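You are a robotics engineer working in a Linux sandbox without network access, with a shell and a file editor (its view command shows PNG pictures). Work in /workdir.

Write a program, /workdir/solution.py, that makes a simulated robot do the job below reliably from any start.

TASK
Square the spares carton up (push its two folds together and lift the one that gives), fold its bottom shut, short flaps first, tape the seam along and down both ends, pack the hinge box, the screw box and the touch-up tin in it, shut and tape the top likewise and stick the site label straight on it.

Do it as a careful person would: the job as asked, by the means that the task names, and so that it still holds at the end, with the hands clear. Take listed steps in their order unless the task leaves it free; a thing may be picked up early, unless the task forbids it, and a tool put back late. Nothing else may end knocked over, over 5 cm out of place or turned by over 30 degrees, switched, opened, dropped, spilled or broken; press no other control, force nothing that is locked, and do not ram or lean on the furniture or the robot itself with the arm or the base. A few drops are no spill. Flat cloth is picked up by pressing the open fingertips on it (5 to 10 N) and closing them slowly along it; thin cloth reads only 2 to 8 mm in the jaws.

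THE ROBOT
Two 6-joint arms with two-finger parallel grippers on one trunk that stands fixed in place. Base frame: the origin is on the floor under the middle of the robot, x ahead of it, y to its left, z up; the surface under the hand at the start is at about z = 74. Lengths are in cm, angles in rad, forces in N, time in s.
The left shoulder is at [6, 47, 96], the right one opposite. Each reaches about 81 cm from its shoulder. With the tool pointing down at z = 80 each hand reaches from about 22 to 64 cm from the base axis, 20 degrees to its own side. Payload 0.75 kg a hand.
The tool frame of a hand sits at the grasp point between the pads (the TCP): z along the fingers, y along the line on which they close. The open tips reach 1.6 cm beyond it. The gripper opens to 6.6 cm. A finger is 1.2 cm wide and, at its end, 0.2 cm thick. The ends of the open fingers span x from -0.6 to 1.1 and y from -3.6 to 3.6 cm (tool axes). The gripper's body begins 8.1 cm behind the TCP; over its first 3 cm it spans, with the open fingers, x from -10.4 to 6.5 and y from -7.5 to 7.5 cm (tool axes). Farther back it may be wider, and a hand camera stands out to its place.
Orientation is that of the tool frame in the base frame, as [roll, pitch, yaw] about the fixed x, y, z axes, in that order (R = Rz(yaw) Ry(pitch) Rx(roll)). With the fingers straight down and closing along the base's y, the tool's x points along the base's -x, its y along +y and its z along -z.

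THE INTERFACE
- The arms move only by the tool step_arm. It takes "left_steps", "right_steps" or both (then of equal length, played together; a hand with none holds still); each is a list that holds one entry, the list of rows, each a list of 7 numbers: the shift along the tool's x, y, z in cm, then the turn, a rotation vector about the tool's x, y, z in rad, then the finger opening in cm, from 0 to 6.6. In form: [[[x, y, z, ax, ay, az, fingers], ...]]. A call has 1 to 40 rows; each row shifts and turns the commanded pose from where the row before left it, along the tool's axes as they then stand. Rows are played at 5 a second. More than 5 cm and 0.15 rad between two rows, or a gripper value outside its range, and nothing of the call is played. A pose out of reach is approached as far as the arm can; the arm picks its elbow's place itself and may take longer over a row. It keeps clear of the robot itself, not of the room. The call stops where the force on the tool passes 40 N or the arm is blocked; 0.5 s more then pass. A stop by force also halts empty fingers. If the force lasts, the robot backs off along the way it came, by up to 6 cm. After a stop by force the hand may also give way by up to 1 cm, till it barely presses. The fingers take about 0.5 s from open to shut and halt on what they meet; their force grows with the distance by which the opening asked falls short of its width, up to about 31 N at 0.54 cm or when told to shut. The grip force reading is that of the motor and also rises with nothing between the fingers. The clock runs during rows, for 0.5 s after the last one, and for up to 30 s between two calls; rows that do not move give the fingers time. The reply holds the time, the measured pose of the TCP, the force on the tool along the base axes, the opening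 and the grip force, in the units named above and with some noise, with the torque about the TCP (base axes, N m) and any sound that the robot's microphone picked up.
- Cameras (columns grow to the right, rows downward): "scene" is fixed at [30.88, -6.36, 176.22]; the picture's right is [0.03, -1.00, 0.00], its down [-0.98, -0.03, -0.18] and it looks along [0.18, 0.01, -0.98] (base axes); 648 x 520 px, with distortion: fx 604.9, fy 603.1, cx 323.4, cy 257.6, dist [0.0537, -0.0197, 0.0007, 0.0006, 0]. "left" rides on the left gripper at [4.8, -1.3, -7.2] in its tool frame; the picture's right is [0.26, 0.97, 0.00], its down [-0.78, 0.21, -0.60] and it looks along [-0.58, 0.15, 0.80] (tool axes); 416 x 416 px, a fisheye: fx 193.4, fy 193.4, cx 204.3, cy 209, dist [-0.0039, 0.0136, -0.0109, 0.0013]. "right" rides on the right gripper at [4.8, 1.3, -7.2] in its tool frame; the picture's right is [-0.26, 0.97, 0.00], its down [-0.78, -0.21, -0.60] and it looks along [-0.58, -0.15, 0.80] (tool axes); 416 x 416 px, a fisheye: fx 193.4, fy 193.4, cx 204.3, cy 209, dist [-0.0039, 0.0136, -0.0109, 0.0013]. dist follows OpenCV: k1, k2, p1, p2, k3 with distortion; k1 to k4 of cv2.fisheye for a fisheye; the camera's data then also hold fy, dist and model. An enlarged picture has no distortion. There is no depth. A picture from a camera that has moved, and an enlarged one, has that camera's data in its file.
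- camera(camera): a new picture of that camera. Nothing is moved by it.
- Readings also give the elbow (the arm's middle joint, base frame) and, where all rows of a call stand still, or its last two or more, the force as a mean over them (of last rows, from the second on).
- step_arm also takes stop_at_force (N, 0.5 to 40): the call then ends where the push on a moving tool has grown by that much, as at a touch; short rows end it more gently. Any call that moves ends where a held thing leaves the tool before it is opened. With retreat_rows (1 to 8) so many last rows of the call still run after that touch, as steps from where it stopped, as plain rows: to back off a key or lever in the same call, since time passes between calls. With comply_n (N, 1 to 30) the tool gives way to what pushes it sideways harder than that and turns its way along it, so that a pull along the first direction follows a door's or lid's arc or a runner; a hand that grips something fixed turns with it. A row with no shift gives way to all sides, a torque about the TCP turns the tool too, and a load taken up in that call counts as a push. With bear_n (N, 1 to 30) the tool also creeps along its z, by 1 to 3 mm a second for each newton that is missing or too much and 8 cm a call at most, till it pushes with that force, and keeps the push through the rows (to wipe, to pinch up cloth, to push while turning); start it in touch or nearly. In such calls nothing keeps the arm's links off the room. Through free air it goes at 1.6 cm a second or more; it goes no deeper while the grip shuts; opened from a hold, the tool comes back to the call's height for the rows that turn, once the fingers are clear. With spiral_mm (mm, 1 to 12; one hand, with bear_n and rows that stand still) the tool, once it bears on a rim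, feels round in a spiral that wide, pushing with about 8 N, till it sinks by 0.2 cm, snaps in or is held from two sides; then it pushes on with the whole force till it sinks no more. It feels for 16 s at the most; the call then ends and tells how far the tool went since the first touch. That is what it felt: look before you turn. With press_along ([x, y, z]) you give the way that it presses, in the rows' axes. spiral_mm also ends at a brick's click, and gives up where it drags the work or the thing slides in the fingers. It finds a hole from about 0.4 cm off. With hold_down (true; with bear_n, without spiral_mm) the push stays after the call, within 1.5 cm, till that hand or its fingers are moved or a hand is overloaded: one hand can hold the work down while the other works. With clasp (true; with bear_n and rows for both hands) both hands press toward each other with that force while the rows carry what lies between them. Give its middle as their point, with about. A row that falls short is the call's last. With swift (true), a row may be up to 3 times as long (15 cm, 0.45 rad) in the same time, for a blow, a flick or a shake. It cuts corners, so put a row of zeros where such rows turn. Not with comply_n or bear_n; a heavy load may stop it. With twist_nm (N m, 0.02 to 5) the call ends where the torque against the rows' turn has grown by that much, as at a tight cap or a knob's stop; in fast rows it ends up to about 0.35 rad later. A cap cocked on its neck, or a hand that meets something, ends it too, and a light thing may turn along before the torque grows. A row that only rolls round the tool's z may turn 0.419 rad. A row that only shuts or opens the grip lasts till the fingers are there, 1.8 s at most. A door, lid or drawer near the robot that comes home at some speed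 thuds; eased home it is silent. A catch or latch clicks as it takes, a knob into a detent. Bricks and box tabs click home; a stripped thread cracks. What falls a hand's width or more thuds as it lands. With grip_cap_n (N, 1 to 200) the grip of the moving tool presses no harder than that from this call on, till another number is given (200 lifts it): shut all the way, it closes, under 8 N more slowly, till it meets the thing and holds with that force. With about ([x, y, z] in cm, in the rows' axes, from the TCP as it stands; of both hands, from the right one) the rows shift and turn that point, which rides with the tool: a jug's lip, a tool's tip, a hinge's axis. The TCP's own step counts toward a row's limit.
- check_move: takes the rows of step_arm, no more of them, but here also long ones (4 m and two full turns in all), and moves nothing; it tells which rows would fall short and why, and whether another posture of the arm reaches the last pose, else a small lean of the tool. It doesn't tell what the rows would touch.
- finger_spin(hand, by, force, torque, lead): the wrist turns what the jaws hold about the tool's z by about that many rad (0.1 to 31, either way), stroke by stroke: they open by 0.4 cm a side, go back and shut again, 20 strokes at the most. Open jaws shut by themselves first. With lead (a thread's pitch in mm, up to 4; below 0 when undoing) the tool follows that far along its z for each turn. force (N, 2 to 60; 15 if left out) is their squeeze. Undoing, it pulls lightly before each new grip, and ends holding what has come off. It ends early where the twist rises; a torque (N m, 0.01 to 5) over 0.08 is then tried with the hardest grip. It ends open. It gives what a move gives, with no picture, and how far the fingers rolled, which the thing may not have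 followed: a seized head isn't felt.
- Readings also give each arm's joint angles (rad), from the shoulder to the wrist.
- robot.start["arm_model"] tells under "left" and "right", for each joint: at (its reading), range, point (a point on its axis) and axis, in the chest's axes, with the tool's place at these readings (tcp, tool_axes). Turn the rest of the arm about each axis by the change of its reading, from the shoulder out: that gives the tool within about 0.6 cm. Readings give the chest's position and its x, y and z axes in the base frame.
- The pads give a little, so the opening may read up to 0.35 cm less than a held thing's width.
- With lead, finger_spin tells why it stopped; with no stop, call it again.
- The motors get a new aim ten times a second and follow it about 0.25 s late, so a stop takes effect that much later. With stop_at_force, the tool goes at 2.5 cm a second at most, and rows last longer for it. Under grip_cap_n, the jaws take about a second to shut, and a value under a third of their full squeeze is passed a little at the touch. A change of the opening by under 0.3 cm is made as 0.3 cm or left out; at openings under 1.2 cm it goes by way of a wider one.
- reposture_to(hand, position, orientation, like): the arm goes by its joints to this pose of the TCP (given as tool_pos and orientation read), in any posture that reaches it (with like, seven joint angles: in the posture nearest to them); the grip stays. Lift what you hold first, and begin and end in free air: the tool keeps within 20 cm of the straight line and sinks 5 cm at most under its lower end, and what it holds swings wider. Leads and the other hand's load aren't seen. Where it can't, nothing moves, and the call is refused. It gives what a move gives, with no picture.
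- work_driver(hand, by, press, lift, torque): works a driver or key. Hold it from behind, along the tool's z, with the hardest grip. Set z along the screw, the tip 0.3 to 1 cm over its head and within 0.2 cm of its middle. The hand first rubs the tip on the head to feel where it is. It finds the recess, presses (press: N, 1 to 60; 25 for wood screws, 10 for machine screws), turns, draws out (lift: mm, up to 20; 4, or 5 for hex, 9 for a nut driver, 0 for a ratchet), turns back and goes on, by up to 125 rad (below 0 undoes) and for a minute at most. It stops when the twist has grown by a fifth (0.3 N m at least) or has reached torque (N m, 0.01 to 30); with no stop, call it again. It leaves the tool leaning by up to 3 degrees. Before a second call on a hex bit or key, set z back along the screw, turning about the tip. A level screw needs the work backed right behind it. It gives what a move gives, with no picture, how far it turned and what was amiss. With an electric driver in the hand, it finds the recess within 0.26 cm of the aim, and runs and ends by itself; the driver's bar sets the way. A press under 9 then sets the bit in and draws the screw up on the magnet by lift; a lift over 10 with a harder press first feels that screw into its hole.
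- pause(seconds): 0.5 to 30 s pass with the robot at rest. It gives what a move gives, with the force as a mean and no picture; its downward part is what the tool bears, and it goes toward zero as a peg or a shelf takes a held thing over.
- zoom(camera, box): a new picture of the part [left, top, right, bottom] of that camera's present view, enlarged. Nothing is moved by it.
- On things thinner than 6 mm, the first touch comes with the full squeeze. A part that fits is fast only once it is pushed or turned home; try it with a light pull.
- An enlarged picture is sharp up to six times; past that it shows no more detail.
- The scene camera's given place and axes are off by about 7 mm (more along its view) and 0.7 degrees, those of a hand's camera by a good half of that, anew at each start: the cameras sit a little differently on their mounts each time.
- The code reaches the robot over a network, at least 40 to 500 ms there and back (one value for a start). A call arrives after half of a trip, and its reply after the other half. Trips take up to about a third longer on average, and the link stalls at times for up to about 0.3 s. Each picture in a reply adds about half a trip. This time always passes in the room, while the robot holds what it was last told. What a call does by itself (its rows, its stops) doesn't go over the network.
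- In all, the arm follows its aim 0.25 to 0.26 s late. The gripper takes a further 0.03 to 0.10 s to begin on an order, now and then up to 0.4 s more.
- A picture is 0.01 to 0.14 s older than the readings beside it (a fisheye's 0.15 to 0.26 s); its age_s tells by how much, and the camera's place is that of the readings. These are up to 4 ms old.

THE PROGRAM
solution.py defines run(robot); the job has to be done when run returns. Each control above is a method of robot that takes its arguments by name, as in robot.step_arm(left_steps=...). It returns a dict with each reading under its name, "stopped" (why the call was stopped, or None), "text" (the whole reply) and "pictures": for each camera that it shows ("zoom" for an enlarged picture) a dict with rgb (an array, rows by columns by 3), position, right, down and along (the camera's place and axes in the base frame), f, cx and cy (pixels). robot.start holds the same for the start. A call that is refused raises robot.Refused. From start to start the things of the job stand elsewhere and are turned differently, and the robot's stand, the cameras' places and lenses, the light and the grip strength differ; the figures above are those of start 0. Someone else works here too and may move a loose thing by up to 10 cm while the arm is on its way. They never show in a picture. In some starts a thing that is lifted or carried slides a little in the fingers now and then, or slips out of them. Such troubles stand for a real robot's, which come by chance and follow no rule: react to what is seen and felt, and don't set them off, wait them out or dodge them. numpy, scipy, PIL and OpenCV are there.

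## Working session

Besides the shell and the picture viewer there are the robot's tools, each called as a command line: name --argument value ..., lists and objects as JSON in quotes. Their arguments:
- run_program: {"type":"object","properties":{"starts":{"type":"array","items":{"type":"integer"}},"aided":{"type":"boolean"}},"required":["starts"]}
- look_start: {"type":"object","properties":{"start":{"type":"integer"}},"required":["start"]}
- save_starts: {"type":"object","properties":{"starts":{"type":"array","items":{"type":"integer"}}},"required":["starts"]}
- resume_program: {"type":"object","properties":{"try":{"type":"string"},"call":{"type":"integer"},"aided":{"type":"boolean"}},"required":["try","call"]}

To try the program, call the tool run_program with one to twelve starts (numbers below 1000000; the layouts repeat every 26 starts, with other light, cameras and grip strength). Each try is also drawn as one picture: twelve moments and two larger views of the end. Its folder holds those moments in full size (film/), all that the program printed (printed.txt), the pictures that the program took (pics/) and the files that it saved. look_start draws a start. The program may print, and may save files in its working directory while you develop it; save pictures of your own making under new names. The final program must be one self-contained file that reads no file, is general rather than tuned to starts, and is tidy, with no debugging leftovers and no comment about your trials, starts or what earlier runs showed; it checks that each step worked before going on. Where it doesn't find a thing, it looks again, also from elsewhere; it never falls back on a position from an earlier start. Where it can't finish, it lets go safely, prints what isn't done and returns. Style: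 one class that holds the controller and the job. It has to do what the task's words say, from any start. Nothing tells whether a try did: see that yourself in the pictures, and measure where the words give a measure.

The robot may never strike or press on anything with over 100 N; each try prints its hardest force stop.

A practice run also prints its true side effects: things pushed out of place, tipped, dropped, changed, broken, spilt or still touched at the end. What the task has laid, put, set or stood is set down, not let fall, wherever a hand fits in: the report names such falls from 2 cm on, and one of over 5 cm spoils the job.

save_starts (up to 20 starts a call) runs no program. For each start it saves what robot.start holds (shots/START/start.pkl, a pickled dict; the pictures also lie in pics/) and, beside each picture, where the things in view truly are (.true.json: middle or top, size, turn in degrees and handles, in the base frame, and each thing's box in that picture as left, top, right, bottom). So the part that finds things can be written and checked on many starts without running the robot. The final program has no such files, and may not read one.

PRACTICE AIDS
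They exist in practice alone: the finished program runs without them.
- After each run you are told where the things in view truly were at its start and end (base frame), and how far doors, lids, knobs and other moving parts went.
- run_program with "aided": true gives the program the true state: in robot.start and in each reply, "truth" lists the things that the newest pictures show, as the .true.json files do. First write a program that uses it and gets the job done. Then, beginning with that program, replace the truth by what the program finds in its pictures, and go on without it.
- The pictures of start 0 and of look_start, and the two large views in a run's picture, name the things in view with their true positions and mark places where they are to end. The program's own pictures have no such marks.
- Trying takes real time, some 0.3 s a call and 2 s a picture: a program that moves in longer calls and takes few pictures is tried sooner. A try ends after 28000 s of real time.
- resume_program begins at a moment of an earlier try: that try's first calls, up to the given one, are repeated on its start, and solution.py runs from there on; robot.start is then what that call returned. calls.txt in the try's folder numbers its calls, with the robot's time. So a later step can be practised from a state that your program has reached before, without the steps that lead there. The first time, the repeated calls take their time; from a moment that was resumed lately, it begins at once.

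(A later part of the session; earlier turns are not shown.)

```bash
cd /workdir/src; cat 25_scripts.py
```

```text
# ---------------------------------------------------------------- the moves
#
# A script is a list of steps. A step holds the arguments of Packer.move. With 'free' its hand finds its own way
# to the pose; 'passes' gives points that the work passes through, 'rests' those on which it comes to stand.
# 'settle' names hands that are then in free air, 'feel' those on the table, 'holding' those with card in their jaws;
# 'sound' is what must be heard, 'load' what the hand carries from this step on.

REMARKS = ('passes', 'rests', 'holding', 'sound', 'settle', 'feel', 'load')
ROLLER = np.array([14.1, -5.2, 3.1])
GUN_BALLS = np.array([(3.65, 0.9, 2.9, 6), (10.5, -2.5, 2.9, 2.9), (14.1, -5.2, 1.5, 1.4), (14.1, -5.2, 4.7, 1.4), (-13.5, -1.75, 2.8, 1.9)])
LABEL_LOAD = dict(NO_LOAD, balls=np.array([(x, -0.27 * z, z, 1.8) for x in (-2.5, 2.5) for z in (5, 10)]))
LABEL_START = np.array([4.1, -4.2, 0])  # over which point of the lid the label's near edge hangs at first
ROLLS = (72, -72, 62, -62, 50, -50)  # how far the gun may be rolled before it is lifted
TWISTS = (0, 5, -5, 10, -10, 15, -15)  # and how far it may be turned on the table
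NEAR_GUN = ('plate', 'carton', 'leaflet')
DEEPEST = {'inverted': 135, 'upright': 127}  # how far the short flaps can be bent in
RESTING = {state: 0.56 * (angle - 9.5) for state, angle in DEEPEST.items()}  # and where they spring back to
TAILS = {'inverted': 4.3, 'upright': 3.6}  # how far down the ends the tape gun's roller goes
PLACES = {'hinge box': (-6.7, -17), 'screw box': (6.7, 17), 'tin': (0, 0)}  # where along the seam each is packed, and the hand's roll there
DRIFT = {'inverted': np.array([0.3, -1, 3.5]), 'upright': np.zeros(3)}  # how the carton gives way while its long flaps are folded
PITCH = 19  # the lean at which the hand's cameras fit between the long flaps
FLAP_OF = {'left': 0, 'right': 1}  # the short flap next to each hand while the seam runs across


def both(make, *values):
    """The poses of both hands for each of the values."""
    return {hand: [make(hand, value) for value in values] for hand in HANDS}


def unloaded(*hands):
    return {hand: np.zeros(3) for hand in hands}


def opened(width, hands=HANDS):
    return {hand: width for hand in hands}


def pinching(frame, along, out, lean, side=1):
    """The hand with a flap between its pads, leaning along the crease."""
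    return frame @ pose([along, 0, out], axes(-Z * cos(lean) - X * sin(lean), side * X))


def nudging(rim, i, angle, along=0, lean=45, swing=0, out=6.5):
    """The hand with its fingertips on the outside of a flap."""
    R = wall(rim, i)[:3, :3] @ Rz(swing) @ axes(Y * sin(lean) - Z * cos(lean), -Y)
    return tip_at(app(flap(rim, i, angle), [along, -0.2, out]), R, (0.6 * np.clip((angle + lean - 90) / 20, -1, 1), 0, 1.6))


def at_fold(spot, hand, across, up, lean, corner=-0.6, facing=1):
    """The hand beside the lying carton, leaning away from it, with a corner of its fingertips at this place."""
    inward = -SIDE[hand] * Y
    R = axes(inward * sin(lean) - Z * cos(lean), facing * inward)
    return placed(spot) @ tip_at([-1.5, across, up], R, (facing * corner, 0, 1.6))


def flat_points(spot):
    return hull(lying([*spot[:3], 2]), 8.6, -18.8, 2)


def dragging(start, end, hands):
    """Presses on the flat carton and draws it along; it takes both hands to turn it."""
    def pressing(hand, spot, up=0):
        return tip_at(app(placed(spot), places[hand] + up * Z), axes([0.18, -0.22 * SIDE[hand], -1], -Rz(spot[2])[:, 0]))
    places, way = {'left': (-11, 9.5, 0.9), 'right': (-2, -17, 1.3) if 'left' in hands else (0, -9, 1.3)}, np.linspace(start, end, 4)
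    return [*({hand: pressing(hand, start, 5), 'jaws': {hand: 0}, 'free': True} for hand in hands),
            dict({hand: [pressing(hand, start)] * 2 for hand in hands}, push=dict.fromkeys(hands, [0 * Z, -12 * Z]), speed=6),
            dict({hand: [pressing(hand, spot) for spot in way] for hand in hands}, speed=6, passes=np.vstack([flat_points(s) for s in way[1:]])),
            dict({hand: [pressing(hand, end, up) for up in (0, 5)] for hand in hands}, push=unloaded(*hands))]


def landing(hands, jaw):
    """Sets both hands' fingertips on the table, to feel its height; hands gives their poses at a height."""
    return [dict(left=hands('left', 6), jaws={'left': jaw}, free=True), dict(right=hands('right', 6), jaws={'right': jaw}, free=True),
            dict(both(hands, 1), speed=8, settle=HANDS),
            dict(both(hands, 0), push=dict.fromkeys(HANDS, -12 * Z), speed=3, wait=1, feel=HANDS)]


def shifting(start, end, lean=20, facing=1):
    """Takes the flat carton by its two folds and slides it; lean and facing are the left hand's."""
    def beside(hand, spot, away, up):
        style = (lean, -0.6, facing) if hand == 'left' else (3, -0.6, -1)
        return at_fold(spot, hand, -8.5 + SIDE[hand] * (21.6 + away), up, *style)
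    way = np.linspace(start[:3], end[:3], 4)
    return landing(lambda hand, up: beside(hand, start, 1.2, up), 5) + [
        dict(both(lambda hand, up: beside(hand, start, 1.2, up), 1), push=unloaded(*HANDS), speed=5),
        dict(both(lambda hand, away: beside(hand, start, away, 0.2), 1, 0), speed=4),
        dict(push={hand: -4 * SIDE[hand] * Rz(start[2])[:, 1] for hand in HANDS}),
        dict(both(lambda hand, spot: beside(hand, spot, 0, 0.2), *way), speed=7, passes=np.vstack([flat_points(s) for s in way])),
        dict(push=unloaded(*HANDS)),
        dict(both(lambda hand, up: beside(hand, end, 1.5, up), 0.7, 7))]


def arc(spot, angle, radius, press=0.0, lean=28):
    """The right hand on the short wall next to it, as that wall stands at this angle."""
    return at_fold(spot, 'right', -12 - radius * cos(angle) + press * sin(angle), 0.4 + radius * sin(angle) + press * cos(angle), lean, 0.6)


def squeezing(spot, height, force):
    """Pushes the flat carton's folds together, each at the height of its crease."""
    def right(across, up):
        return at_fold(spot, 'right', across, up, 28, 0.6)
    across = Rz(spot[2])[:, 1]
    return landing(lambda hand, up: at_fold(spot, hand, *((13.6, up, 20) if hand == 'left' else (-31, up, 28))), 4) + [
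        dict(right=right(-29.8, height + 0.9), push={'left': -16 * Z, 'right': 0 * Z}, speed=4),
        dict(right=right(-29.6, height + 0.2), speed=3, settle=['right']),
        dict(right=[right(-29.5, height), right(-28.4, height)], speed=2, passes=flat_points(spot)),
        dict(push={'left': -16 * Z - 0.4 * force * across, 'right': force * across}, wait=1)]


def levering(spot):
    """Lifts the right fold while it is still pushed."""
    across = Rz(spot[2])[:, 1]
    return [dict(right=arc(spot, 7, 16.5), speed=3),
            dict(right=[arc(spot, angle, 16.5) for angle in (13, 24, 35)], speed=4,
                 push={'left': [-14 * Z - 0.4 * force * across for force in (10, 6, 4)], 'right': [force * across for force in (10, 6, 4)]})]


def lowering(spot):
    """Lays the lifted fold down again."""
    return [dict(right=[arc(spot, angle, 16.4) for angle in (24, 13, 3)], push={'left': -8 * Z}, speed=5),
            dict(push=unloaded(*HANDS)),
            dict(left=[at_fold(spot, 'left', 14.5, up, 20) for up in (1, 7)], right=[at_fold(spot, 'right', -31, up, 28) for up in (2, 7)])]


def aside(spot):
    """Where the carton lies once it has been raised: a little to the right, to have room for bending it over."""
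    return np.r_[app(placed(spot), -3.5 * Y)[:2], spot[2]]


def propping(spot):
    """Takes hold of a carton that has sunk back halfway."""
    return [dict(left=at_fold(spot, 'left', 14.5, 6, 20), jaws={'left': 4}, free=True),
            dict(right=arc(spot, spot[3], 20, -1.5), jaws={'right': 4}, free=True),
            dict(left=at_fold(spot, 'left', 13.6, 0, 20), right=arc(spot, spot[3], 16.4, -0.5), speed=5)]


def raising(start):
    """Swings the right fold up and far beyond square, as the card springs back."""
    spot = aside(start)
    return [dict(left=at_fold(start, 'left', 13.4, 0.2, 20), right=arc(start, 45, 16.4, -0.2), push=unloaded(*HANDS), speed=5),
            dict(left=at_fold(spot, 'left', 13.1, 0, 40), right=arc(spot, 55, 16.4, -0.3), speed=5),
            dict(right=[arc(spot, angle, 16.4, -0.3) for angle in (60, 75, 90)], push={'left': -8 * Z}, speed=6),
            dict(push=unloaded('left')),
            dict(left=[at_fold(spot, 'left', 15, 1, 40), at_fold(spot, 'left', 30, 19, 30)]),
            dict(right=[arc(spot, angle, 16.7, 0.2 * (angle > 120)) for angle in (100, 110, 120, 130, 138)], speed=7,
                 passes=np.vstack([hull(lying([*spot, angle]), 8.6, -18.8, angle) for angle in (110, 140)])),
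            dict(right=[arc(spot, angle, 15, 0.6, 28 if angle > 110 else 45) for angle in (132, 120, 105, 90, 75, 60)], speed=8),
            dict(right=shifted(arc(spot, 60, 18, -2, 45), 8 * Z))]


def standing_up(spot, turn, end):
    """Pinches the short bottom flaps of the lying carton and stands it on its top flaps; turn is where it turns (x, y, lift)."""
    def hands(hand, rim, angle, out=6, lean=38):
        return pinching(flap(rim, FLAP_OF[hand], angle, 93), 2.5 * SIDE[hand], out, -lean * SIDE[hand], SIDE[hand])

    def first(hand, away):
        place = app(flap(lying(spot), FLAP_OF[hand], 0, spot[3]), [2.5 * SIDE[hand], 0, 6])
        return back(pose(place, hands(hand, square, 0)[:3, :3]), away) @ pose(R=Ry(2.5 * away))

    def turned(angle):
        x, y, yaw = np.array([turn[0], turn[1], end[2] - 90]) + max(0, 1 - angle / 45) * (middle - [turn[0], turn[1], end[2] - 90])
        height = TABLE + 2 + 13.7 * sin(angle) + 8.9 * cos(angle) + turn[2] * sin(angle)
        return pose([x, y, height], Rz(yaw) @ Ry(angle)) @ pose(-5.1 * X, np.column_stack([Y, -Z, -X]))

    middle = np.r_[app(lying(spot), -5.1 * Z)[:2], spot[2]]
    square, down = lying([*middle, 90]), placed(end, RIM['inverted'] + 0.1)
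    way = [turned(angle) for angle in range(15, 91, 15)] + [shifted(down, 1.2 * Z)]
    return [dict(left=first('left', 6), jaws={'left': 3.5}, free=True), dict(right=first('right', 6), jaws={'right': 3.5}, free=True),
            dict(both(first, 0), speed=6),
            dict(jaws=opened(0), wait=3, grip_cap_n=200, holding=HANDS),
            dict(both(lambda hand, rim: hands(hand, rim, -10), turned(0)), speed=5),
            dict(both(lambda hand, rim: hands(hand, rim, -20), *way), speed=10, passes=np.vstack([hull(rim, 8.6, -18.8) for rim in way])),
            dict(both(lambda hand, angle: hands(hand, down, angle), -20, -5), speed=4, rests=footprint(end)),
            dict(jaws=opened(4), wait=3),
            dict(both(lambda hand, out: hands(hand, down, -5, out, 22), 11.5))]


def squaring(spot):
    """All that is done to the carton where it lies, and a centimetre's play for the left hand, which works at full stretch."""
    return [dict(left=at_fold(spot, 'left', 12.6, -0.5, 20), free=True), *squeezing(spot, 0.9, 17), *levering(spot), *raising(spot),
            *standing_up(np.r_[aside(spot), 76], (38, -2, 0), (40, -2, 90))[:5]]


def creasing(state, spot):
    """Bends both short flaps in so far that they stay nearly shut; it takes the pads' grip to keep the tube from shearing."""
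    def hands(hand, angle):
        side, pitch = SIDE[hand], np.interp(angle, (70, 115), (0, PITCH))
        R = wall(rim, FLAP_OF[hand], spot[3])[:3, :3] @ Rx(np.interp(angle, (0, 90), (12, 20)))
        return tip_at(app(flap(rim, FLAP_OF[hand], angle, spot[3]), [-1.4 * side * pitch / PITCH, -0.2, 6.8]),
                      R @ axes(-side * X * sin(pitch) - Z * cos(pitch), side * X), (0, 2 * side, 1.6))

    def bending(angles):
        return {hand: [flap(rim, FLAP_OF[hand], angle)[:3, 1] * np.interp(angle, (first, 20, 135), (0, 3, 8)) for angle in angles] for hand in HANDS}
    rim, first = placed(spot, RIM[state]), min(5, *np.r_[spot, 0, 0][4:6]) - 13
    down, up = np.linspace(first, DEEPEST[state], 11), np.linspace(DEEPEST[state] - 15, 50, 5)
    return [dict(left=back(hands('left', first), 6), jaws={'left': 4}, free=True), dict(right=back(hands('right', first), 6), jaws={'right': 4}, free=True),
            dict(both(hands, *down), push=bending(down), speed=10),
            dict(both(hands, *up), push=bending([70, 20, first]), speed=10),
            dict(both(lambda hand, away: back(hands(hand, 50), away), 7))]


def carrying(state, start, end, lift):
    """Moves the carton by its upright long flaps."""
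    def hands(hand, spot, up=0.0, away=0):
        return back(pinching(flap(placed(spot, RIM[state] + up), 2 + (hand == 'left'), 0), 4, 6.5, 35 if hand == 'left' else 10), away)
    way, bottom = np.linspace(start[:3], end[:3], 5), TABLE - RIM[state]
    return [dict(left=hands('left', start, 0, 6), jaws={'left': 4}, free=True), dict(right=hands('right', start, 0, 6), jaws={'right': 4}, free=True),
            dict(both(hands, start), speed=8),
            dict(jaws=opened(0), wait=3, grip_cap_n=200, holding=HANDS),
            dict(both(lambda hand, spot: hands(hand, spot, lift), *way), speed=10,
                 passes=np.vstack([hull(placed(spot, RIM[state]), 8.6, bottom) for spot in way[1:]])),
            dict(both(lambda hand, spot: hands(hand, spot, 0.1), end), speed=4, rests=footprint(end)),
            dict(jaws=opened(3.5), wait=3),
            dict(both(lambda hand, away: hands(hand, end, 0, away), 6))]


def tucking(rim, rest):
    """The right hand's spread fingers hold both short flaps down while the left hand folds the left long flap over them."""
    def pinch(angle):
        return pinching(flap(rim, 3, angle), 9.5, 6.3, 65)

    def wedge(up):
        return rim @ tip_at([0, 1.5, up], axes(-Z - 0.2 * (up > 8) * Y, Y))
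    flare = (8.95 - 8.6 * sin(rest)) / math.tan(math.radians(21))
    return [dict(left=back(pinch(0), 6), jaws={'left': 4}, free=True), dict(right=wedge(10), jaws={'right': 3.5}, free=True),
            dict(left=pinch(0), speed=8),
            dict(jaws={'left': 0}, wait=3, grip_cap_n=200, holding=['left']),
            dict(right=wedge(8.6 * cos(rest) - 0.4 - flare), speed=8),
            dict(jaws={'right': 6.6}, wait=4),
            dict(right=wedge(-flare - 1.4), speed=3),
            dict(left=[pinch(angle) for angle in (10, 20, 30, 40)], push={'left': -5 * Z}, speed=5, holding=['left']),
            dict(jaws={'right': 3}, push={'left': -2.5 * Z}, wait=2),
            dict(right=wedge(11), speed=10),
            dict(right=nudging(rim, 2, -25, 1, out=9), jaws={'right': 0}, free=True),
            dict(left=[pinch(angle) for angle in (50, 60, 71)], push={'left': -2.5 * Z}, speed=6),
            dict(left=[pinch(angle) for angle in (55, 40)], push=unloaded('left'), speed=6),
            dict(jaws={'left': 3}, wait=3),
            dict(left=back(pinch(40), 6))]


def closing(rim, lean=45, swing=0):
    """Folds both long flaps down and leaves the left hand's spread fingers holding them; lean and swing are the right hand's."""
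    def left(*angles):
        return [nudging(rim, 3, angle, swing=35) for angle in angles]

    def right(*angles):
        return [nudging(rim, 2, angle, 1, lean, swing) for angle in angles]

    def straddle(angle):
        return tip_at(app(flap(rim, 3, angle), [5, -0.3, 6.3]) + 2.45 * across, rim[:3, :3] @ axes(-X - Z, -Z), (0.6, 0, 1.6))
    across = rim[:3, 1]
    return [dict(left=left(-5)[0], jaws={'left': 0}, free=True), dict(right=right(-25)[0], jaws={'right': 0}, free=True),
            dict(left=left(15, 30, 45, 60, 75, 90), right=right(-20, -10, -3, 3, 5, 5), speed=6),
            dict(push={'left': -22 * Z}),
            dict(right=right(20, 35, 50, 65, 80, 90), speed=6,
                 push={'right': [-a * across - b * Z for a, b in ((6, 2), (6, 4), (5, 6), (3, 8), (1, 9), (0, 18))],
                       'left': [a * across - 22 * Z for a in (3, 3, 3, 2, 0, 0)]}),
            dict(left=left(75, 60, 35, 15), push=unloaded('left'), speed=8),
            dict(left=[shifted(left(15)[0], 4 * Z), shifted(straddle(30), 6 * Z), straddle(30)], jaws={'left': 4.6}),
            dict(left=[straddle(angle) for angle in (50, 65, 80, 90)], speed=6,
                 push={'left': [a * across - b * Z for a, b in ((1, 1), (2, 4), (1, 8), (0, 12))]}),
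            dict(right=back(right(90)[0], 8), push={'right': 0 * Z, 'left': -26 * Z})]


def taping(state, spot, grip, far, near, swing=0):
    """Rolls the gun up the far end, along the seam and down the near end; the left hand keeps the carton still.

    Far and near are its slopes at the two ends. It has to lie well back there, or the push would prise the jaws open.
    Swing brings the wrist nearer at the far end.
    """
    def roller(along, up, slope, tilt=0):
        R = Rz(np.interp(along, (-11, -5), (-swing, 0))) @ Rx(tilt) @ axes(Y, -X * cos(slope) - Z * sin(slope))
        return rim @ tip_at([along, 0, up], R, ROLLER) @ grip

    def lifted(*marks):
        return dict(right=[roller(*mark) for mark in marks], push=unloaded('right'), speed=6)

    def pressed(force, marks, sound='rip'):
        return [dict(right=roller(*mark), push={'right': rim[:3, :3] @ force}, speed=5, sound=sound) for mark in marks]

    def seam(first, last):
        return pressed(-8 * Z, [(min(cell + 0.4, 1.06 * cell + 0.6), 1.3, 79 - cell) for cell in range(first, last + 1, 2)])

    def end(along, depth):
        slope = max(15, near - 3 * (TAILS[state] - depth))
        return along, -depth, slope, min(16, 1.3 * (slope - 15))
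    rim = placed(spot, RIM[state])
    hold = nudging(rim, 3, 90, 3, 52, 10, 2.5)
    return [dict(right=roller(-16, -5, far - 12), free=True, load=gun_load(grip)),
            dict(lifted((-14.4, -TAILS[state] - 0.4, far - 3)), settle=['right']),
            *pressed(8 * X, [(-13.6, up, far) for up in (-TAILS[state] - 0.2, -2, -0.3)]),
            lifted((-13.9, -0.3, far - 2), (-14, 2.2, far - 14), (-11.2, 2.4, 90)),
            *seam(-11, -3),
            dict(push=unloaded('left')),
            dict(left=back(hold, 5), jaws={'left': 0}, free=True), dict(left=hold, speed=8),
            dict(push={'left': -26 * Z}),
            *seam(-1, 11),
            lifted((11.7, 1.9, 67), (14.4, 2, 35), end(14.6, 0.6)),
            *pressed(-7 * X, [end(13.6, depth) for depth in (0.6, 2.2)]), *pressed(-7 * X, [end(13.6, TAILS[state])], ''),
            dict(lifted(end(13.9, TAILS[state]), (17, -2, 42), (21, 0, 55), (19, 4, 62)), sound='snap'),
            dict(push=unloaded('left')), dict(left=back(hold, 7))]


def gun_grip(turn=0):
    """The hand on the gun's handle, close to the roll, in the gun's frame."""
    return pose(HANDLE, Rz(turn) @ Rx(180))


def tipped(spot, roll, up=0):
    """The gun rolled on to its edge and drawn within reach. Lifted flat, it would swing nose down between the pads."""
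    way = (shoulder('right') - placed(spot)[:3, 3]) * [1, 1, 0]
    step = abs(sin(roll)) * (6.1 * Z + max(0, norm(way) - 44) * unit(way)) + up * Z
    return shifted(placed(spot) @ pose((HANDLE - Rx(roll) @ HANDLE) * Y, Rx(roll)), step)


def fetching(spot, turn, roll):
    """The right hand takes the gun, rolls it on to its edge and lifts it."""
    grip = gun_grip(turn)
    return [dict(right=tipped(spot, 0, 10) @ grip, jaws={'right': 5.5}, free=True), dict(right=[tipped(spot, 0, up) @ grip for up in (5, 0)], speed=8),
            dict(jaws={'right': 0}, wait=3, grip_cap_n=200),
            dict(right=[tipped(spot, share * roll) @ grip for share in (0.25, 0.5, 0.75, 1)] + [tipped(spot, roll, 8) @ grip], speed=8, load=gun_load(grip))]


def returning(spot, grip, roll):
    """Lays the gun down where it was."""
    return [dict(right=tipped(spot, roll, 8) @ grip, free=True),
            dict(right=[tipped(spot, share * roll, 0.3) @ grip for share in (1, 0.75, 0.5, 0.25, 0)], speed=8),
            dict(right=tipped(spot, 0) @ grip, load=NO_LOAD),
            dict(jaws={'right': 5.5}, wait=3),
            dict(right=tipped(spot, 0, 10) @ grip)]


def gun_load(grip):
    held = inv(grip)
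    return {'balls': carried(held, GUN_BALLS), 'point': app(held, ROLLER), 'weight': 3.5, 'middle': app(held, [2, 0, 2.9]), 'dip': 0.4}


def taking(name, spot, hold, draw, tilt):
    """The left hand takes one of the goods with this hold and lifts it, after drawing it aside. Tilted, it reaches farther."""
    T = placed(spot, TABLE + abs(tilt) / 30) @ hold @ pose(R=Rx(tilt))
    box = np.array(list(itertools.product(np.linspace(-0.5, 0.5, 5), (-0.5, 0.5), (0.5, 1)))) * GOODS[name]
    return [dict(left=shifted(T, 9 * Z), jaws={'left': 6.6}, free=True),
            dict(left=[shifted(T, 4 * Z), T], speed=8),
            dict(jaws={'left': 0}, wait=6, grip_cap_n=15),
            dict(left=[shifted(T, draw + 0.6 * Z), shifted(T, draw + 8 * Z)], speed=10, passes=app(placed(spot), box) + draw + 2 * Z)]


def goods_hold(along, turn, pitch):
    return pose(R=Rz(turn)) @ pose([along, 0, 2.4], axes(X * sin(pitch) - Z * cos(pitch), -X))


def goods_load(name, hold):
    length, width, height = GOODS[name]
    balls = np.array([(x, 0, height / 2, 0.58 * width) for x in np.linspace(width - length, length - width, 3) / 2])
    return dict(NO_LOAD, balls=carried(inv(hold), balls), weight=1.5)


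def setting_down(way, width):
    """The left hand lowers what it holds through these poses, lets go and goes back the same way."""
    return [dict(left=way[0], free=True), dict(left=way[1:-1], speed=10), dict(left=way[-1], speed=4),
            dict(left=way[-1], jaws={'left': width + 1.1}, wait=3, load=NO_LOAD),
            dict(left=[back(way[-1], 3), *way[-3::-1]], speed=10)]


def parking(name, spot, hold):
    return setting_down([placed(spot, TABLE + up) @ hold for up in (8, 5, 2, 0.15)], GOODS[name][1])


def packing(name, spot, height=2.4):
    """Lowers one of the goods, held at this height over its bottom, between the upright flaps."""
    def hand(share, up):
        along, roll = np.multiply(PLACES[name], share)
        place = [along, -1.4, up + height * cos(roll) + GOODS[name][1] / 2 * abs(sin(roll))]
        return placed(spot, TABLE + 1) @ pose(place, Ry(-roll) @ Rz(-90) @ axes(X * sin(PITCH) - Z * cos(PITCH), -X))
    return setting_down([hand(0, 20), hand(0.3, 12), hand(0.9, 6), hand(1, 2), hand(1, 0)], GOODS[name][1])


def peeling(spot, turn):
    """The left hand takes the label by the end that overhangs its feeder and draws it off."""
    def hand(away, up, short=0):
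        return back(placed(spot, LABEL_HEIGHT) @ pose([-4.55 - away, 0, up], Rz(turn) @ axes(X * cos(20) - Z * sin(20), Y)), 1.6 + short)
    return [dict(left=hand(0, 0, 7), jaws={'left': 2.6}, free=True), dict(left=hand(0, 0, 2), speed=5, settle=['left']), dict(left=hand(0, 0), speed=4),
            dict(jaws={'left': 0}, wait=3, grip_cap_n=200),
            dict(left=[hand(2, 0.3), hand(5, 0.8), hand(9, 2), hand(12, 5)], speed=6),
            dict(left=hand(12, 14), speed=8, load=LABEL_LOAD)]


def clasping(hand, pivot, roll, slope, away=0.0, twist=0):
    """The hand against a long wall of the shut carton, which is rolled about the line between the hands."""
    inward = SIDE[hand] * Y
    R = Ry(twist) @ axes(inward * cos(slope) - Z * sin(slope), Z)
    return pivot @ pose(R=Ry(roll)) @ tip_at(-inward * (8.9 + away + 0.6 * abs(sin(slope))), R)


def sliding(start, end):
    """Turns the shut, inverted carton on the table between both hands."""
    def hands(hand, spot, away=0):
        pivot = placed(spot, RIM['inverted'] - 6) @ pose(4 * SIDE[hand] * X)
        return clasping(hand, pivot, *((np.clip(180 - spot[2], 0, 25), 55) if hand == 'left' else (0, 35)), away)
    way = np.linspace(start[:3], end[:3], 3)
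    return [dict(left=hands('left', start, 3), jaws={'left': 5.5}, free=True), dict(right=hands('right', start, 3), jaws={'right': 5.5}, free=True),
            dict(both(hands, *way), speed=5, passes=hull(placed(end), 18.8, 0), rests=footprint(end)),
            dict(both(lambda hand, away: hands(hand, end, away), 3))]


def flipping(start, end):
    """Clasps the inverted carton by its long walls, at its centre of mass, and turns it over in the air.

    The hands are crossed, so that all four fingertips bear and the carton cannot swing between two of them.
    """
    def hands(hand, frame, roll=0, away=0):
        twist = -45 * SIDE[hand]
        return clasping(hand, frame, roll, 8 * cos(roll + twist), away, twist)
    pivot, high, rolls = placed(start, RIM['inverted'] - 6.5), placed(end, 94), range(0, 181, 15)
    swept = [hull(high @ pose(R=Ry(roll)) @ pose(6.5 * Z), 0, -18.8) for roll in rolls[::2]]
    return [dict(left=hands('left', pivot, 0, 2.5), jaws={'left': 5.5}, free=True), dict(right=hands('right', pivot, 0, 2.5), jaws={'right': 5.5}, free=True),
            dict(both(hands, pivot), speed=5),
            dict(push={hand: 11 * SIDE[hand] * pivot[:3, 1] for hand in HANDS}),
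            dict(both(hands, shifted(pivot, 3.3 * Z)), speed=8),
            dict(both(lambda hand, roll: hands(hand, high, roll), *rolls), speed=10, passes=np.vstack(swept)),
            dict(both(lambda hand, height: hands(hand, placed(end, height), 180), 84, 80.7), speed=6,
                 rests=footprint(end), passes=hull(placed(end), 19, 0)),
            dict(push=unloaded(*HANDS)),
            dict(both(lambda hand, away: hands(hand, placed(end, 82), 180, away), 3), speed=6)]


def on_label(rim, along, across, up=0.0):
    """The right hand with its fingertips on the label."""
    return rim @ tip_at([along, LABEL_START[1] + across, up], axes(-Z * cos(33) - Y * sin(33), Y), (0.6, 0, 1.6))


def dabbing(rim, places):
    """Presses on the label at each of these places and stays on the last; rubbing would drag the carton along."""
    marks = [(*place, *mark) for place in places for mark in ((1.2, 0), (0, 0), (0, 12), (0, 12), (0, 0), (1.2, 0))][:-2]
    return dict(right=[on_label(rim, *mark[:3]) for mark in marks], push={'right': [-mark[3] * Z for mark in marks]}, speed=7)


def labelling(rim, grip=np.eye(4)):
    """Lays the label on the lid, far end first, and lets go while the right hand holds it down; grip makes up for how it hangs."""
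    def lay(along, up):
        return rim @ pose(LABEL_START + [along, 0, up]) @ grip @ pose(R=axes(-X * cos(20) - Z * sin(20), -Y))
    return [dict(left=lay(0, 11), free=True), dict(left=lay(0, 7.8), speed=6),
            dict(left=[lay(0, 5.5), lay(1, 3.5), lay(1.6, 1.2)], speed=4),
            dict(right=on_label(rim, -3.8, 0, 5), jaws={'right': 1.7}, free=True), dabbing(rim, [(-3.8, 0), (0, 0)]),
            dict(left=lay(1.6, 1.8), jaws={'left': 1.4}, wait=2, load=NO_LOAD),
            dict(left=lay(5, 1.8), speed=2), dict(left=[lay(7, 3), lay(9, 8)], speed=6),
            dict(right=[on_label(rim, 0, 0, up) for up in (0, 3)], push=unloaded('right'), speed=7)]


def smoothing(rim):
    """Presses the rest of the label down."""
    places = [(3.8, 0), (3.8, 2.5), (0, 2.5), (-3.8, 2.5), (-3.8, -2.5), (0, -2.5), (3.8, -2.5)]
    return [dict(right=on_label(rim, 0, 0, 3), jaws={'right': 1.7}, free=True), dabbing(rim, places),
            dict(right=[on_label(rim, *places[-1], up) for up in (0, 8)], push=unloaded('right'), speed=8)]
```

```bash
cd /workdir/src; cat 60_job.py 45_planning.py
```

```text
    # ------------------------------------------------------------ making room

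    def plan(self):
        """Chooses where on this bench each part of the work is done."""
        def shutting(state, spot):
            rim, later = placed(spot, RIM[state]), placed(spot + DRIFT[state], RIM[state])
            return [*tucking(rim, RESTING[state]), *closing(later), *taping(state, spot + DRIFT[state], gun_grip(), 123, 24),
                    dict(rests=footprint(spot), passes=hull(placed(spot), 18, 0)), *(labelling(later) if state == 'upright' else ())]

        def starting(state, spot):
            return creasing(state, np.r_[spot[:3], 90]) + carrying(state, spot, at['shut', state], 1.2)

        def filling(spot):
            return packing('hinge box', spot)[:3] + packing('screw box', spot)[:3]
        at = self.stations
        for name, script, usual in (
                (('shut', 'inverted'), lambda spot: shutting('inverted', spot), (42, -11, 160)),
                (('shut', 'upright'), lambda spot: shutting('upright', spot), (44, -10, 158)),
                ('square', squaring, (44.5, np.clip(self.spots['flat'][1], -14, -6), 0)),
                (('crease', 'inverted'), lambda v: standing_up(np.r_[aside(at['square']), 76], v[3:], v[:3])[4:] + starting('inverted', v),
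                 (39, -2, 90, 38, -2, 1)),
                ('flip', lambda spot: sliding(at['shut', 'inverted'], spot) + flipping(spot, spot), (40, -10, 175)),
                (('crease', 'upright'), lambda spot: carrying('upright', at['flip'], spot, 1.2) + filling(spot) + starting('upright', spot), (40, -2, 90))):
            at[name] = self.arrange(script, usual)
            self.reserve(script(at[name]))
        self.planned['packing'] = block(placed(at['crease', 'upright']), [27, 20, 40])

    def reserve(self, script):
        """Adds what a script sweeps near the table to the zone that is kept free of the goods."""
        balls = np.vstack([self.zone, *self.trace(script)[2]])
        self.zone = balls[balls[:, 2] - balls[:, 3] < TABLE + 7]

    def make_room(self):
        """Sets aside the goods that lie in the way of the work, or where the carton would keep the hand from them."""
        def in_the_way(name):
            return gap(self.zone, self.obstacles[name]) < 1.5 or self.best_hold(name, True, ('plate', 'label', 'packing'))[1] < 0.3
        for _ in range(6):
            crowding = list(filter(in_the_way, GOODS))
            if not crowding:
                return
            name = max(crowding, key=lambda name: min(1, self.best_hold(name, False)[1]))
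            self.park(name, self.pick(name, False))
        raise RuntimeError('the goods are still in the way')

    def free_spot(self, name, hold):
        """A free spot, not far off, for the thing in the left hand."""
        def worth(spot):
            outline = app(placed(spot), ring)
            balls = np.column_stack([outline, np.zeros(len(outline))])
            room = min(outline[:, 0].min() - self.edges[0], self.edges[1] - outline[:, 1].max(),
                       gap(self.zone, bulk(name, spot)) - 1.5, gap(balls, self.planned['packing']) - 8,
                       *(gap(balls, self.obstacles[other]) - 2 for other in ('label', 'carton', *GOODS) if other in self.obstacles))
            return min(room, 2.5) - 0.02 * norm((spot - self.spots[name])[:2])
        ring = np.array(list(itertools.product((-0.5, 0, 0.5), (-0.5, 0.5), [0.5]))) * GOODS[name]
        spots = [np.array(spot) for spot in itertools.product(np.arange(self.edges[0] + 4, 62, 2), np.arange(self.edges[1] - 4.5, 12, -2), (0, 90))]
        options = [(spot + [0, 0, turn],) for spot in sorted(spots, key=worth, reverse=True)[:15] for turn in (0, 180)]
        return self.choose(lambda spot: parking(name, spot, hold), options, self.obstacles.keys() - {'table'})[0][0]

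    def best_hold(self, name, to_pack, names=None):
        """The hold on one of the goods and the way to lift it that keep clear of all else, and the room that they leave."""
        spot, length = self.spots[name], GOODS[name][0]
        away = -2.5 * Rz(self.spots['label'][2])[:, 0]
        turns = sorted(range(0, 360, 30) if name == 'tin' else (0, 180), key=lambda turn: abs(wrap(spot[2] + turn + 20)))
        alongs = [0] if name == 'tin' else np.array((0.5, 0.1, 1) if to_pack else (0, 1, -1)) * 0.35 * (length - 5)
        styles = itertools.product((0, 16, -16), (0 * away, away), alongs, [PITCH] if to_pack else [0, PITCH, 35], turns)
        options = [(goods_hold(along, turn, pitch), draw, tilt) for tilt, draw, along, pitch, turn in styles]
        return self.choose(functools.partial(taking, name, spot), options, names or self.obstacles.keys() - {'table', name})

    def pick(self, name, to_pack):
        """Takes one of the goods with the left hand; gives the hand's pose in the thing's frame."""
        script = self.approach(name, lambda: taking(name, self.spots[name], *self.best_hold(name, to_pack)[0]), 'left')
        self.play(script, 0, 3)
        self.check_width(name)
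        hold = self.best_hold(name, to_pack)[0][0] @ inv(self.aim('left')) @ self.tool('left')
        del self.obstacles[name]
        self.in_hand, self.load['left'] = (name, hold), goods_load(name, hold)
        self.play(script[3:])
        return hold

    def check_width(self, name):
        if abs(self.width('left') - GOODS[name][1] + 0.1) > 0.45:
            raise RuntimeError(f'the {name} is not in the jaws')

    def put(self, name, script):
        try:
            self.play(script, 0, 3)
            self.check_width(name)
        except RuntimeError:
            if self.tool('left')[2, 3] < script[0]['left'][2, 3] - 2:
                self.move(left=script[0]['left'], speed=8)
            raise
        self.in_hand = None
        self.play(script, 3)

    def park(self, name, hold):
        spot = self.free_spot(name, hold)
        self.put(name, parking(name, spot, hold))
        self.note(name, spot)
        self.find(name, [self.look('left')], 5)

    # ------------------------------------------------------------ making up the carton

    def bring_flat(self):
        """Brings the flat carton to where both hands can square it."""
        def by_way_of(place):
            via = np.r_[place, self.spots['flat'][2]]
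            return dragging(self.spots['flat'], via, ['right']) + dragging(via, station, HANDS)

        def script():
            spot = self.spots['flat']
            for steps in (self.best(functools.partial(shifting, spot, station), itertools.product((20, 35, 8), (1, -1)), FIXED),
                          dragging(spot, station, HANDS)):
                if self.margins(steps, ('label', 'gun')).min() > -0.5 or change(spot, station) < 3:
                    return steps
            return by_way_of(self.arrange(by_way_of, station[:2]))[:4]
        station = self.stations['square']
        enough = min(1, self.margins(squaring(station), FIXED).min() - 0.7)
        for _ in range(6):
            spot = self.locate('flat')
            if self.margins(squaring(spot), FIXED).min() > enough or change(spot, station) < 1:
                return
            self.reserve(script())
            self.make_room()
            self.play(self.approach('flat', script))
            self.note('flat', station)
            self.withdraw()
        raise RuntimeError('the flat carton does not follow the hands')

    def lever(self):
        """Pushes the folds together and lifts the right one, trying at other heights till it gives."""
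        def span():
            return norm(app(self.tool('left'), [0.6, 0, 1.6]) - app(self.tool('right'), [0.6, 0, 1.6]))
        for height, force in ((0.9, 16), (1.0, 18), (0.78, 20), (0.9, 22), (1.1, 18), (0.7, 22)):
            self.bring_flat()
            self.reserve(squaring(self.spots['flat']))
            self.make_room()
            self.play(self.approach('flat', lambda: squeezing(self.spots['flat'], height, force)))
            spot, shut = self.spots['flat'], span()
            if shut > 39.5:
                self.play(levering(spot))
                if span() < shut - 0.9:
                    return
                self.play(lowering(spot), 0, 1)
            self.play(lowering(spot), 1)
            self.withdraw()
        raise RuntimeError('the flat carton does not give')

    def square_up(self):
        if self.state == 'lying' and self.spots['lying'][3] < 12:
            self.note('flat', self.spots['lying'][:3])
        if self.state == 'flat':
            self.lever()
        elif self.spots['lying'][3] > 55:
            return
        else:
            self.play(self.approach('lying', lambda: propping(self.spots['lying'])))
        spot = self.spots[self.state][:3]
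        if self.transform(raising(spot), 'lying', np.r_[aside(spot), 76])[3] < 55:
            raise RuntimeError('the carton did not stay open')

    def transform(self, script, state, spot):
        """Plays a script that is to leave the carton in another state at this spot, and finds it there."""
        self.spots[state], self.possible = spot, (self.state, state)
        self.play(script)
        self.note(state, spot)
        self.withdraw()
        if self.identify() != state:
            raise RuntimeError(f'the carton is still {self.state}')
        return self.spots[state]

    def review(self, state, spot):
        """Takes the hands away and finds the carton, which should now be in this state at this spot."""
        self.note(state, spot)
        self.withdraw()
        return self.locate(state)

    def inspect(self, along, across):
        """Finds the shut carton with the right hand's camera aimed at this point of its lid."""
        self.travel('right', self.above('right', app(placed(self.spots[self.state], RIM[self.state]), [along, across, 0])), 6.6)
        return self.locate(self.state)

    def stand_up(self):
        def script():
            return standing_up(self.spots['lying'], turn, station)
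        station = self.stations['crease', 'inverted']
        if self.state == 'lying':
            turn = self.arrange(lambda turn: standing_up(self.spots['lying'], turn, station)[4:], station[3:])
            self.transform(self.approach('lying', script), 'inverted', np.r_[station[:3], 90, 0, 0, 0, 0])

    def carry(self, purpose):
        """Brings the open carton to its station for this purpose."""
        state, station = self.state, self.stations[purpose, self.state]
        for tolerance in (1, 1.3, 2):
            if change(self.spots[state], station) < tolerance:
                return
            self.play(self.approach(state, lambda: carrying(state, self.spots[state], station, 1.2)))
            self.review(state, np.r_[station[:3], self.spots[state][3:]])
        raise RuntimeError('the carton does not stay where it is put')

    def fold_shorts(self):
        state = self.state
        self.carry('crease')
        self.play(self.approach(state, lambda: creasing(state, self.spots[state])))
        spot = self.review(state, np.r_[self.spots[state][:4], [RESTING[state]] * 2, self.spots[state][6:]])
        points = [app(flap(placed(spot, RIM[state]), i, RESTING[state]), [along, 0, 4]) for i in (0, 1) for along in (-3, 0, 3)]
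        self.confirm('lit card', points, 'the short flaps did not stay down')

    def fold_longs(self):
        """Folds the long flaps over the short ones; the left hand goes on holding them."""
        state = self.state
        if self.spots[state][7] < 20:
            self.carry('shut')
            self.play(self.approach(state, lambda: tucking(placed(self.spots[state], RIM[state]), RESTING[state])))
            if self.locate(state, np.r_[self.spots[state][:4], 82, 82, 0, 30])[7] < 20:
                raise RuntimeError('the first long flap did not go over the short ones')
        spot = self.spots[state]
        self.note(state, np.r_[spot[:6], 25, 40])
        self.play(self.best(closing, itertools.product([placed(spot, RIM[state])], (45, 37, 30), (0, 15, -15))))
        self.note(state, np.r_[spot[:3], [90] * 5])
        rim = placed(self.inspect(-6, 2), RIM[state])
        self.confirm('lit card', app(rim, [(x, y, 0) for x in (-2, 0) for y in (-2, -1, 1, 2)]), 'the long flaps are not shut')
        plain, across, turn = max(self.seam(view, rim) for view in self.latest if view['camera'] != 'left')
        if plain > 2:
            self.note(state, self.spots[state] + np.r_[across * rim[:2, 1], turn, [0] * 5])

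    def turn_over(self):
        def turned():
            return np.r_[self.spots['inverted'][0], station[1:]]
        station = self.stations['flip']
        if self.state == 'inverted':
            if change(self.spots['inverted'], turned()) > 2:
                self.play(self.approach('inverted', lambda: sliding(self.spots['inverted'], turned())))
                self.review('inverted', np.r_[turned(), [90] * 5])
            self.transform(self.approach('inverted', lambda: flipping(self.spots['inverted'], station)), 'upright', np.r_[station, 90, 0, 0, 0, 0])

    def pack(self, name):
        self.carry('crease')
        hold = self.pick(name, True)
        self.put(name, self.approach('upright', lambda: packing(name, self.spots['upright'], hold[2, 3])))

    # ------------------------------------------------------------ tape and label

    def take_gun(self):
        steps = self.approach('gun', lambda: self.best(fetching, itertools.product([self.spots['gun']], TWISTS, ROLLS), NEAR_GUN), 'right')
        self.play(steps, 0, 3)
        if not 1.6 < self.width('right') < 2.6:
            raise RuntimeError('the gun is not in the jaws')
        del self.obstacles['gun']
        self.grip_on_gun = gun_grip()
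        self.play(steps, 3)

    def check_grip(self):
        """Sees how the gun now sits in the right hand."""
        views = [self.look('right'), self.look('scene')]
        T = gun_grip() @ inv(self.tool('right'))
        views[0]['arms'], views[1]['arms'] = np.zeros((0, 4)), carried(T, views[1]['arms'][:-len(GUN_BALLS) - 8])
        for view in views:
            view.update(mount=T @ self.eye(view), camera='known')
        spots, shares = max((self.fit(views, {'slip': (0, 0, swing)}, (1.2, 0.7, 0.4, 0.2, 0.15)) for swing in (-14, -6, 1, 8, 16, 28)),
                            key=lambda result: result[1]['slip'])
        if shares['slip'] < 0.3 or not 1.6 < self.width('right') < 2.6:
            raise RuntimeError('the gun has slipped')
        self.grip_on_gun = inv(slipped(spots['slip'])) @ gun_grip()
        self.load['right'] = gun_load(self.grip_on_gun)

    def lay_gun_down(self):
        options = [(self.spots['gun'] + [0, 0, turn], self.grip_on_gun, roll) for turn in TWISTS for roll in (*ROLLS, 0)]
        option = self.choose(returning, options, NEAR_GUN)[0]
        self.play(returning(*option))
        self.note('gun', option[0])

    def tape(self):
        styles = sorted(itertools.product(range(124, 103, -4), range(15, 31, 3), (0, 4, 8)), key=lambda style: np.dot(style, (-1, 1, 2)))
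        self.take_gun()
        for last in (1, None):
            self.check_grip()
            self.play(self.best(functools.partial(taping, self.state, self.spots[self.state], self.grip_on_gun), styles), 0, last)
        self.check_grip()
        self.lay_gun_down()

    def shut(self):
        self.fold_longs()
        self.attempt(self.tape, ['right'])
        rim = placed(self.review(self.state, self.spots[self.state]), RIM[self.state])
        self.confirm('tape', app(rim, [(along, 1, 0) for along in range(-11, 12)]), 'the tape is not on the seam')

    def peel_label(self):
        def script():
            return self.best(peeling, [(self.spots['label'], turn) for turn in (0, -15, 15, -30, 30, -45)], ('plate', 'carton'))
        if self.load['left'] is not LABEL_LOAD:
            steps = self.approach('label', script)
            self.play(steps, 0, 4)
            if self.width('left') > 0.35:
                raise RuntimeError('the jaws have caught the feeder')
            self.play(steps, 4)

    def stick_label(self):
        def script():
            return labelling(placed(self.spots['upright'], RIM['upright']), grip)
        grip = np.eye(4)
        if self.load['left'] is LABEL_LOAD:
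            self.inspect(-4, -5)
            self.play(self.approach('upright', script), 0, 2)
            for _ in range(3):
                error = self.label_error('hanging label', LABEL_START, self.looks('upright'))
                if change(error, (0, 0, 0)) < 0.5:
                    break
                grip = inv(placed(error, 0)) @ grip
                self.play(script(), 1, 2)
            self.play(script(), 2)
        self.withdraw('left')
        self.play(smoothing(placed(self.spots['upright'], RIM['upright'])))
        self.inspect(-4, -3)
        if change(self.label_error('stuck label', LABEL_START + 1.6 * X, self.latest), (0, 0, 0)) > 2:
            print('The label is on the carton, but not straight.')
        self.withdraw()

    def label_error(self, name, place, views):
        """How far the label's near edge is off this place on the lid, and how far it is turned against the seam."""
        carton = self.spots['upright']
        frame = placed(carton) @ pose(place)
        spots, shares = max((self.fit(views, {name: np.r_[frame[:2, 3], carton[2] + turn]}, (2, 1.2, 0.7, 0.4, 0.3)) for turn in (180, 165, 195, 150, 210)),
                            key=lambda result: result[1][name])
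        if shares[name] < 0.3:
            raise RuntimeError('the label is not over the carton')
        return np.r_[app(inv(frame), [*spots[name][:2], 0])[:2], wrap(spots[name][2] - carton[2] - 180)]

    # ------------------------------------------------------------ the whole job

    def let_go(self, hands):
        """Frees the hands from the work; what they carry is put down first."""
        self.relax(*hands)
        loaded = [hand for hand in hands if self.load[hand]['weight'] and self.width(hand) > 1.2]
        empty = [hand for hand in hands if hand not in loaded and self.load[hand] is not LABEL_LOAD]
        self.load.update(dict.fromkeys(empty, NO_LOAD))
        self.move(jaws={hand: np.clip(self.width(hand) + 1, 3, 6.6) if hand in empty else self.jaw[hand] for hand in hands}, wait=2)
        for hand in hands:
            with contextlib.suppress(RuntimeError):
                self.move(**{hand: shifted(back(self.aim(hand), 3), 3 * Z)}, speed=8)
            if hand == 'left' and hand in loaded:
                self.park(*self.in_hand)
            elif hand in loaded:
                with contextlib.suppress(RuntimeError):
                    self.check_grip()
                self.lay_gun_down()
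            self.withdraw(hand)

    def attempt(self, step, hands=HANDS, tries=4):
        """Does a step; after a mishap it frees these hands, looks where the carton is and starts the step anew."""
        for number in range(tries):
            try:
                if number:
                    self.let_go(hands)
                    if self.stations and hands == HANDS:
                        self.identify()
                return step()
            except RuntimeError as mishap:
                if number == tries - 1:
                    raise
                self.report(mishap)

    def report(self, mishap):
        print(f'Trying again, as {mishap}.')

    def work(self):
        steps = [('look the bench over', self.survey), ('plan the work', self.plan), ('make room', self.make_room),
                 ('square the carton up', self.square_up), ('stand it bottom up', self.stand_up),
                 ('fold the short bottom flaps', self.fold_shorts), ('shut and tape the bottom', self.shut), ('turn it over', self.turn_over),
                 *((f'pack the {name}', functools.partial(self.pack, name)) for name in GOODS),
                 ('fold the short top flaps', self.fold_shorts), ('shut and tape the top', self.shut),
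                 ('peel the label off', self.peel_label), ('stick it on', self.stick_label)]
        for number, (_, step) in enumerate(steps):
            try:
                self.attempt(step)
            except RuntimeError as mishap:
                print(f'Stopping, as {mishap}. Not done: {", ".join(what for what, _ in steps[number:])}.')
                with contextlib.suppress(RuntimeError):
                    self.let_go(HANDS)
                return
        print('The carton is packed, taped and labelled.')

    # ------------------------------------------------------------ planning

    def trace(self, script):
        """Follows a script on paper: the postures for its free steps, what each pose has to spare (cm) and the balls that it sweeps."""
        postures, spares, swept = {}, [], []
        for hand in HANDS:
            runs, jaw, load = [], self.jaw[hand], self.load[hand]
            for number, step in enumerate(script):
                jaw, poses = step.get('jaws', {}).get(hand, jaw), step.get(hand, [])
                for T in [poses] if isinstance(poses, np.ndarray) else poses:
                    load = step.get('load', load)
                    if step.get('free') or not runs:
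                        runs.append((number, []))
                    runs[-1][1].append((inv(footing(hand, self.errors[hand])) @ T, jaw, load))
            for number, run in runs:
                qs, spare = self.chain(hand, [T for T, _, _ in run], 0)
                if min(spare) < 1:
                    qs, spare = max((qs, spare), self.chain(hand, [T for T, _, _ in run], 1), key=lambda option: np.minimum(option[1], 1).sum())
                postures[number] = qs[0]
                for room, q, (_, jaw, load) in zip(spare, qs, run):
                    swept.append(self.balls(hand, q, jaw, load))
                    spares.append(min(room, strength(hand, q, load['weight']), gap(swept[-1], STAND['plate']) + 1.6))
        for points in (step['passes'] for step in script if 'passes' in step):
            swept.append(np.column_stack([points, np.zeros(len(points))]))
        return postures, spares, swept

    def chain(self, hand, poses, flipped):
        qs, spare = [ik(hand, poses[0], flipped)[0]], []
        for T in poses:
            q, reach = ik_near(hand, T, qs[-1])
            qs.append(q)
            bend = (q[4] - np.array([0, self.errors[hand][4]])) * (-1 if flipped else 1)
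            spare.append(min(reach + 0.3, 25 * self.room(hand, q), np.interp(bend.min(), (-2, 0.07, 0.14, 0.27, 2), (-40, 0.6, 1.3, 2, 40))))
        return qs[1:], spare

    def margins(self, script, names):
        """All that a script has to spare: in reach, which weighs most, from these obstacles and on the table's top."""
        _, spares, swept = self.trace(script)
        starts, balls = np.cumsum([0] + [len(b) for b in swept[:-1]]), np.vstack(swept)
        clear = np.min([gaps(balls, obstacle) for name, obstacle in (self.obstacles | self.planned).items() if name in names], axis=0)
        support = [step['rests'][:, 0].min() - self.edges[0] + 3.5 for step in script if 'rests' in step]
        return np.r_[np.minimum(spares, 4 * np.array(spares) - 4.4), np.minimum.reduceat(clear, starts), support]

    def arrange(self, script, usual):
        """The values (x, y, yaw, ...) near the usual ones that leave the script most room."""
        def values(x):
            return np.array(usual) + (x - 10) * np.array([2, 2, 4, 2, 2, 2])[:len(x)]

        def shortfalls(x):
            return np.r_[np.maximum(0, 2 - self.margins(script(values(x)), FIXED)) ** 1.5, 0.1 * (x - 10)]
        results = []
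        for first in ((0, 0), (-2, -2), (0, -3), (-1, 2), (0, 4)):
            results.append(least_squares(shortfalls, 10 + np.pad(first, (0, len(usual) - 2)), diff_step=0.003, x_scale=0.1,
                                         xtol=0.003, ftol=0.02, max_nfev=12))
            if results[-1].fun.max() < 2.5:
                break
        return values(min(results, key=lambda result: result.cost).x)

    def choose(self, script, options, names):
        """The first of the options that leaves the script room enough, else the one that leaves most; and that room."""
        best = (None, -math.inf)
        for option in options:
            best = max(best, (option, self.margins(script(*option), names).min()), key=lambda pair: pair[1])
            if best[1] > 0.8:
                break
        return best

    def best(self, script, options, names=('plate', 'label', 'leaflet')):
        return script(*self.choose(script, options, names)[0])

    def play(self, script, first=0, last=None):
        """Carries out a script, or this part of it."""
        postures, spares, _ = self.trace(script)
        if min(spares, default=1) < 0.6:
            raise RuntimeError('the work is out of reach')
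        shifts, self.heard = dict.fromkeys(HANDS, 0 * Z), []
        for number, step in list(enumerate(script))[first:last]:
            hand = 'left' if 'left' in step else 'right'
            self.load[hand] = step.get('load', self.load[hand])
            if step.get('free'):
                jaw = step.get('jaws', self.jaw)[hand]
                if jaw != self.jaw[hand] or np.abs(postures[number] - self.q[hand]) @ SWEEP > 5:
                    self.travel(hand, postures[number], jaw)
            else:
                self.move(**{key: [shifted(T, shifts[key]) for T in np.reshape(value, (-1, 4, 4))] if key in HANDS else value
                             for key, value in step.items() if key not in REMARKS})
            self.settle(*step.get('settle', ()))
            for hand in step.get('feel', ()):
                shifts[hand] = (self.tool(hand) - self.aim(hand))[2, 3] * Z
                if shifts[hand][2] > 0.4:
                    raise RuntimeError(f'the {hand} hand did not come down to the table')
            if any(not 0.05 < self.width(hand) < 0.9 for hand in step.get('holding', ())):
                raise RuntimeError('a flap is not in the jaws')
            if step.get('sound') == 'rip':
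                shifts['right'] = self.coax(script[number - 1], step, shifts['right'])
            elif step.get('sound') and step['sound'] not in self.heard:
                raise RuntimeError('the tape did not ' + step['sound'])

    def lag(self, force):
        """How far the gun's roller is off its place along the carton, as this push prises the jaws open."""
        R = self.tool('right')[:3, :3]
        way = np.cross(R[:, 0], R @ self.load['right']['point']) * max(0, self.width('right') - 2.2) / 2.05
        return -np.sign(way @ force) * (way - (way @ unit(force)) * unit(force))

    def coax(self, before, step, shift):
        """Till the tape is heard to take, rolls over the last stretch again, harder and farther to each side; gives the shift to go on with."""
        T, force = step['right'], step['push']['right']
        start, across = before['right'] if 'sound' in before else T, (T @ inv(self.grip_on_gun))[:3, 2]
        first = aside = shift @ across
        for gain, more in ((1.2, 0), (1.25, 0), (1.25, 1.1), (1.25, -1.1), (1.5, 0), (1.4, 2.2), (1.4, -2.2)):
            if 'rip' in self.heard:
                break
            gain, aside = gain if self.width('right') < 2.3 else 1, first + more
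            old, shift = shift, aside * across - self.lag(force)
            way = [shifted(T, old), shifted(start, aside * across - 0.5 * unit(force)), shifted(start, shift), shifted(blend(start, T, 1.2), shift)]
            self.move(right=way, push={'right': np.outer((0, 0, gain, gain), force)}, speed=5)
        if 'rip' not in self.heard:
            raise RuntimeError('the tape does not take')
        self.heard = []
        return aside * across - self.lag(force)
```

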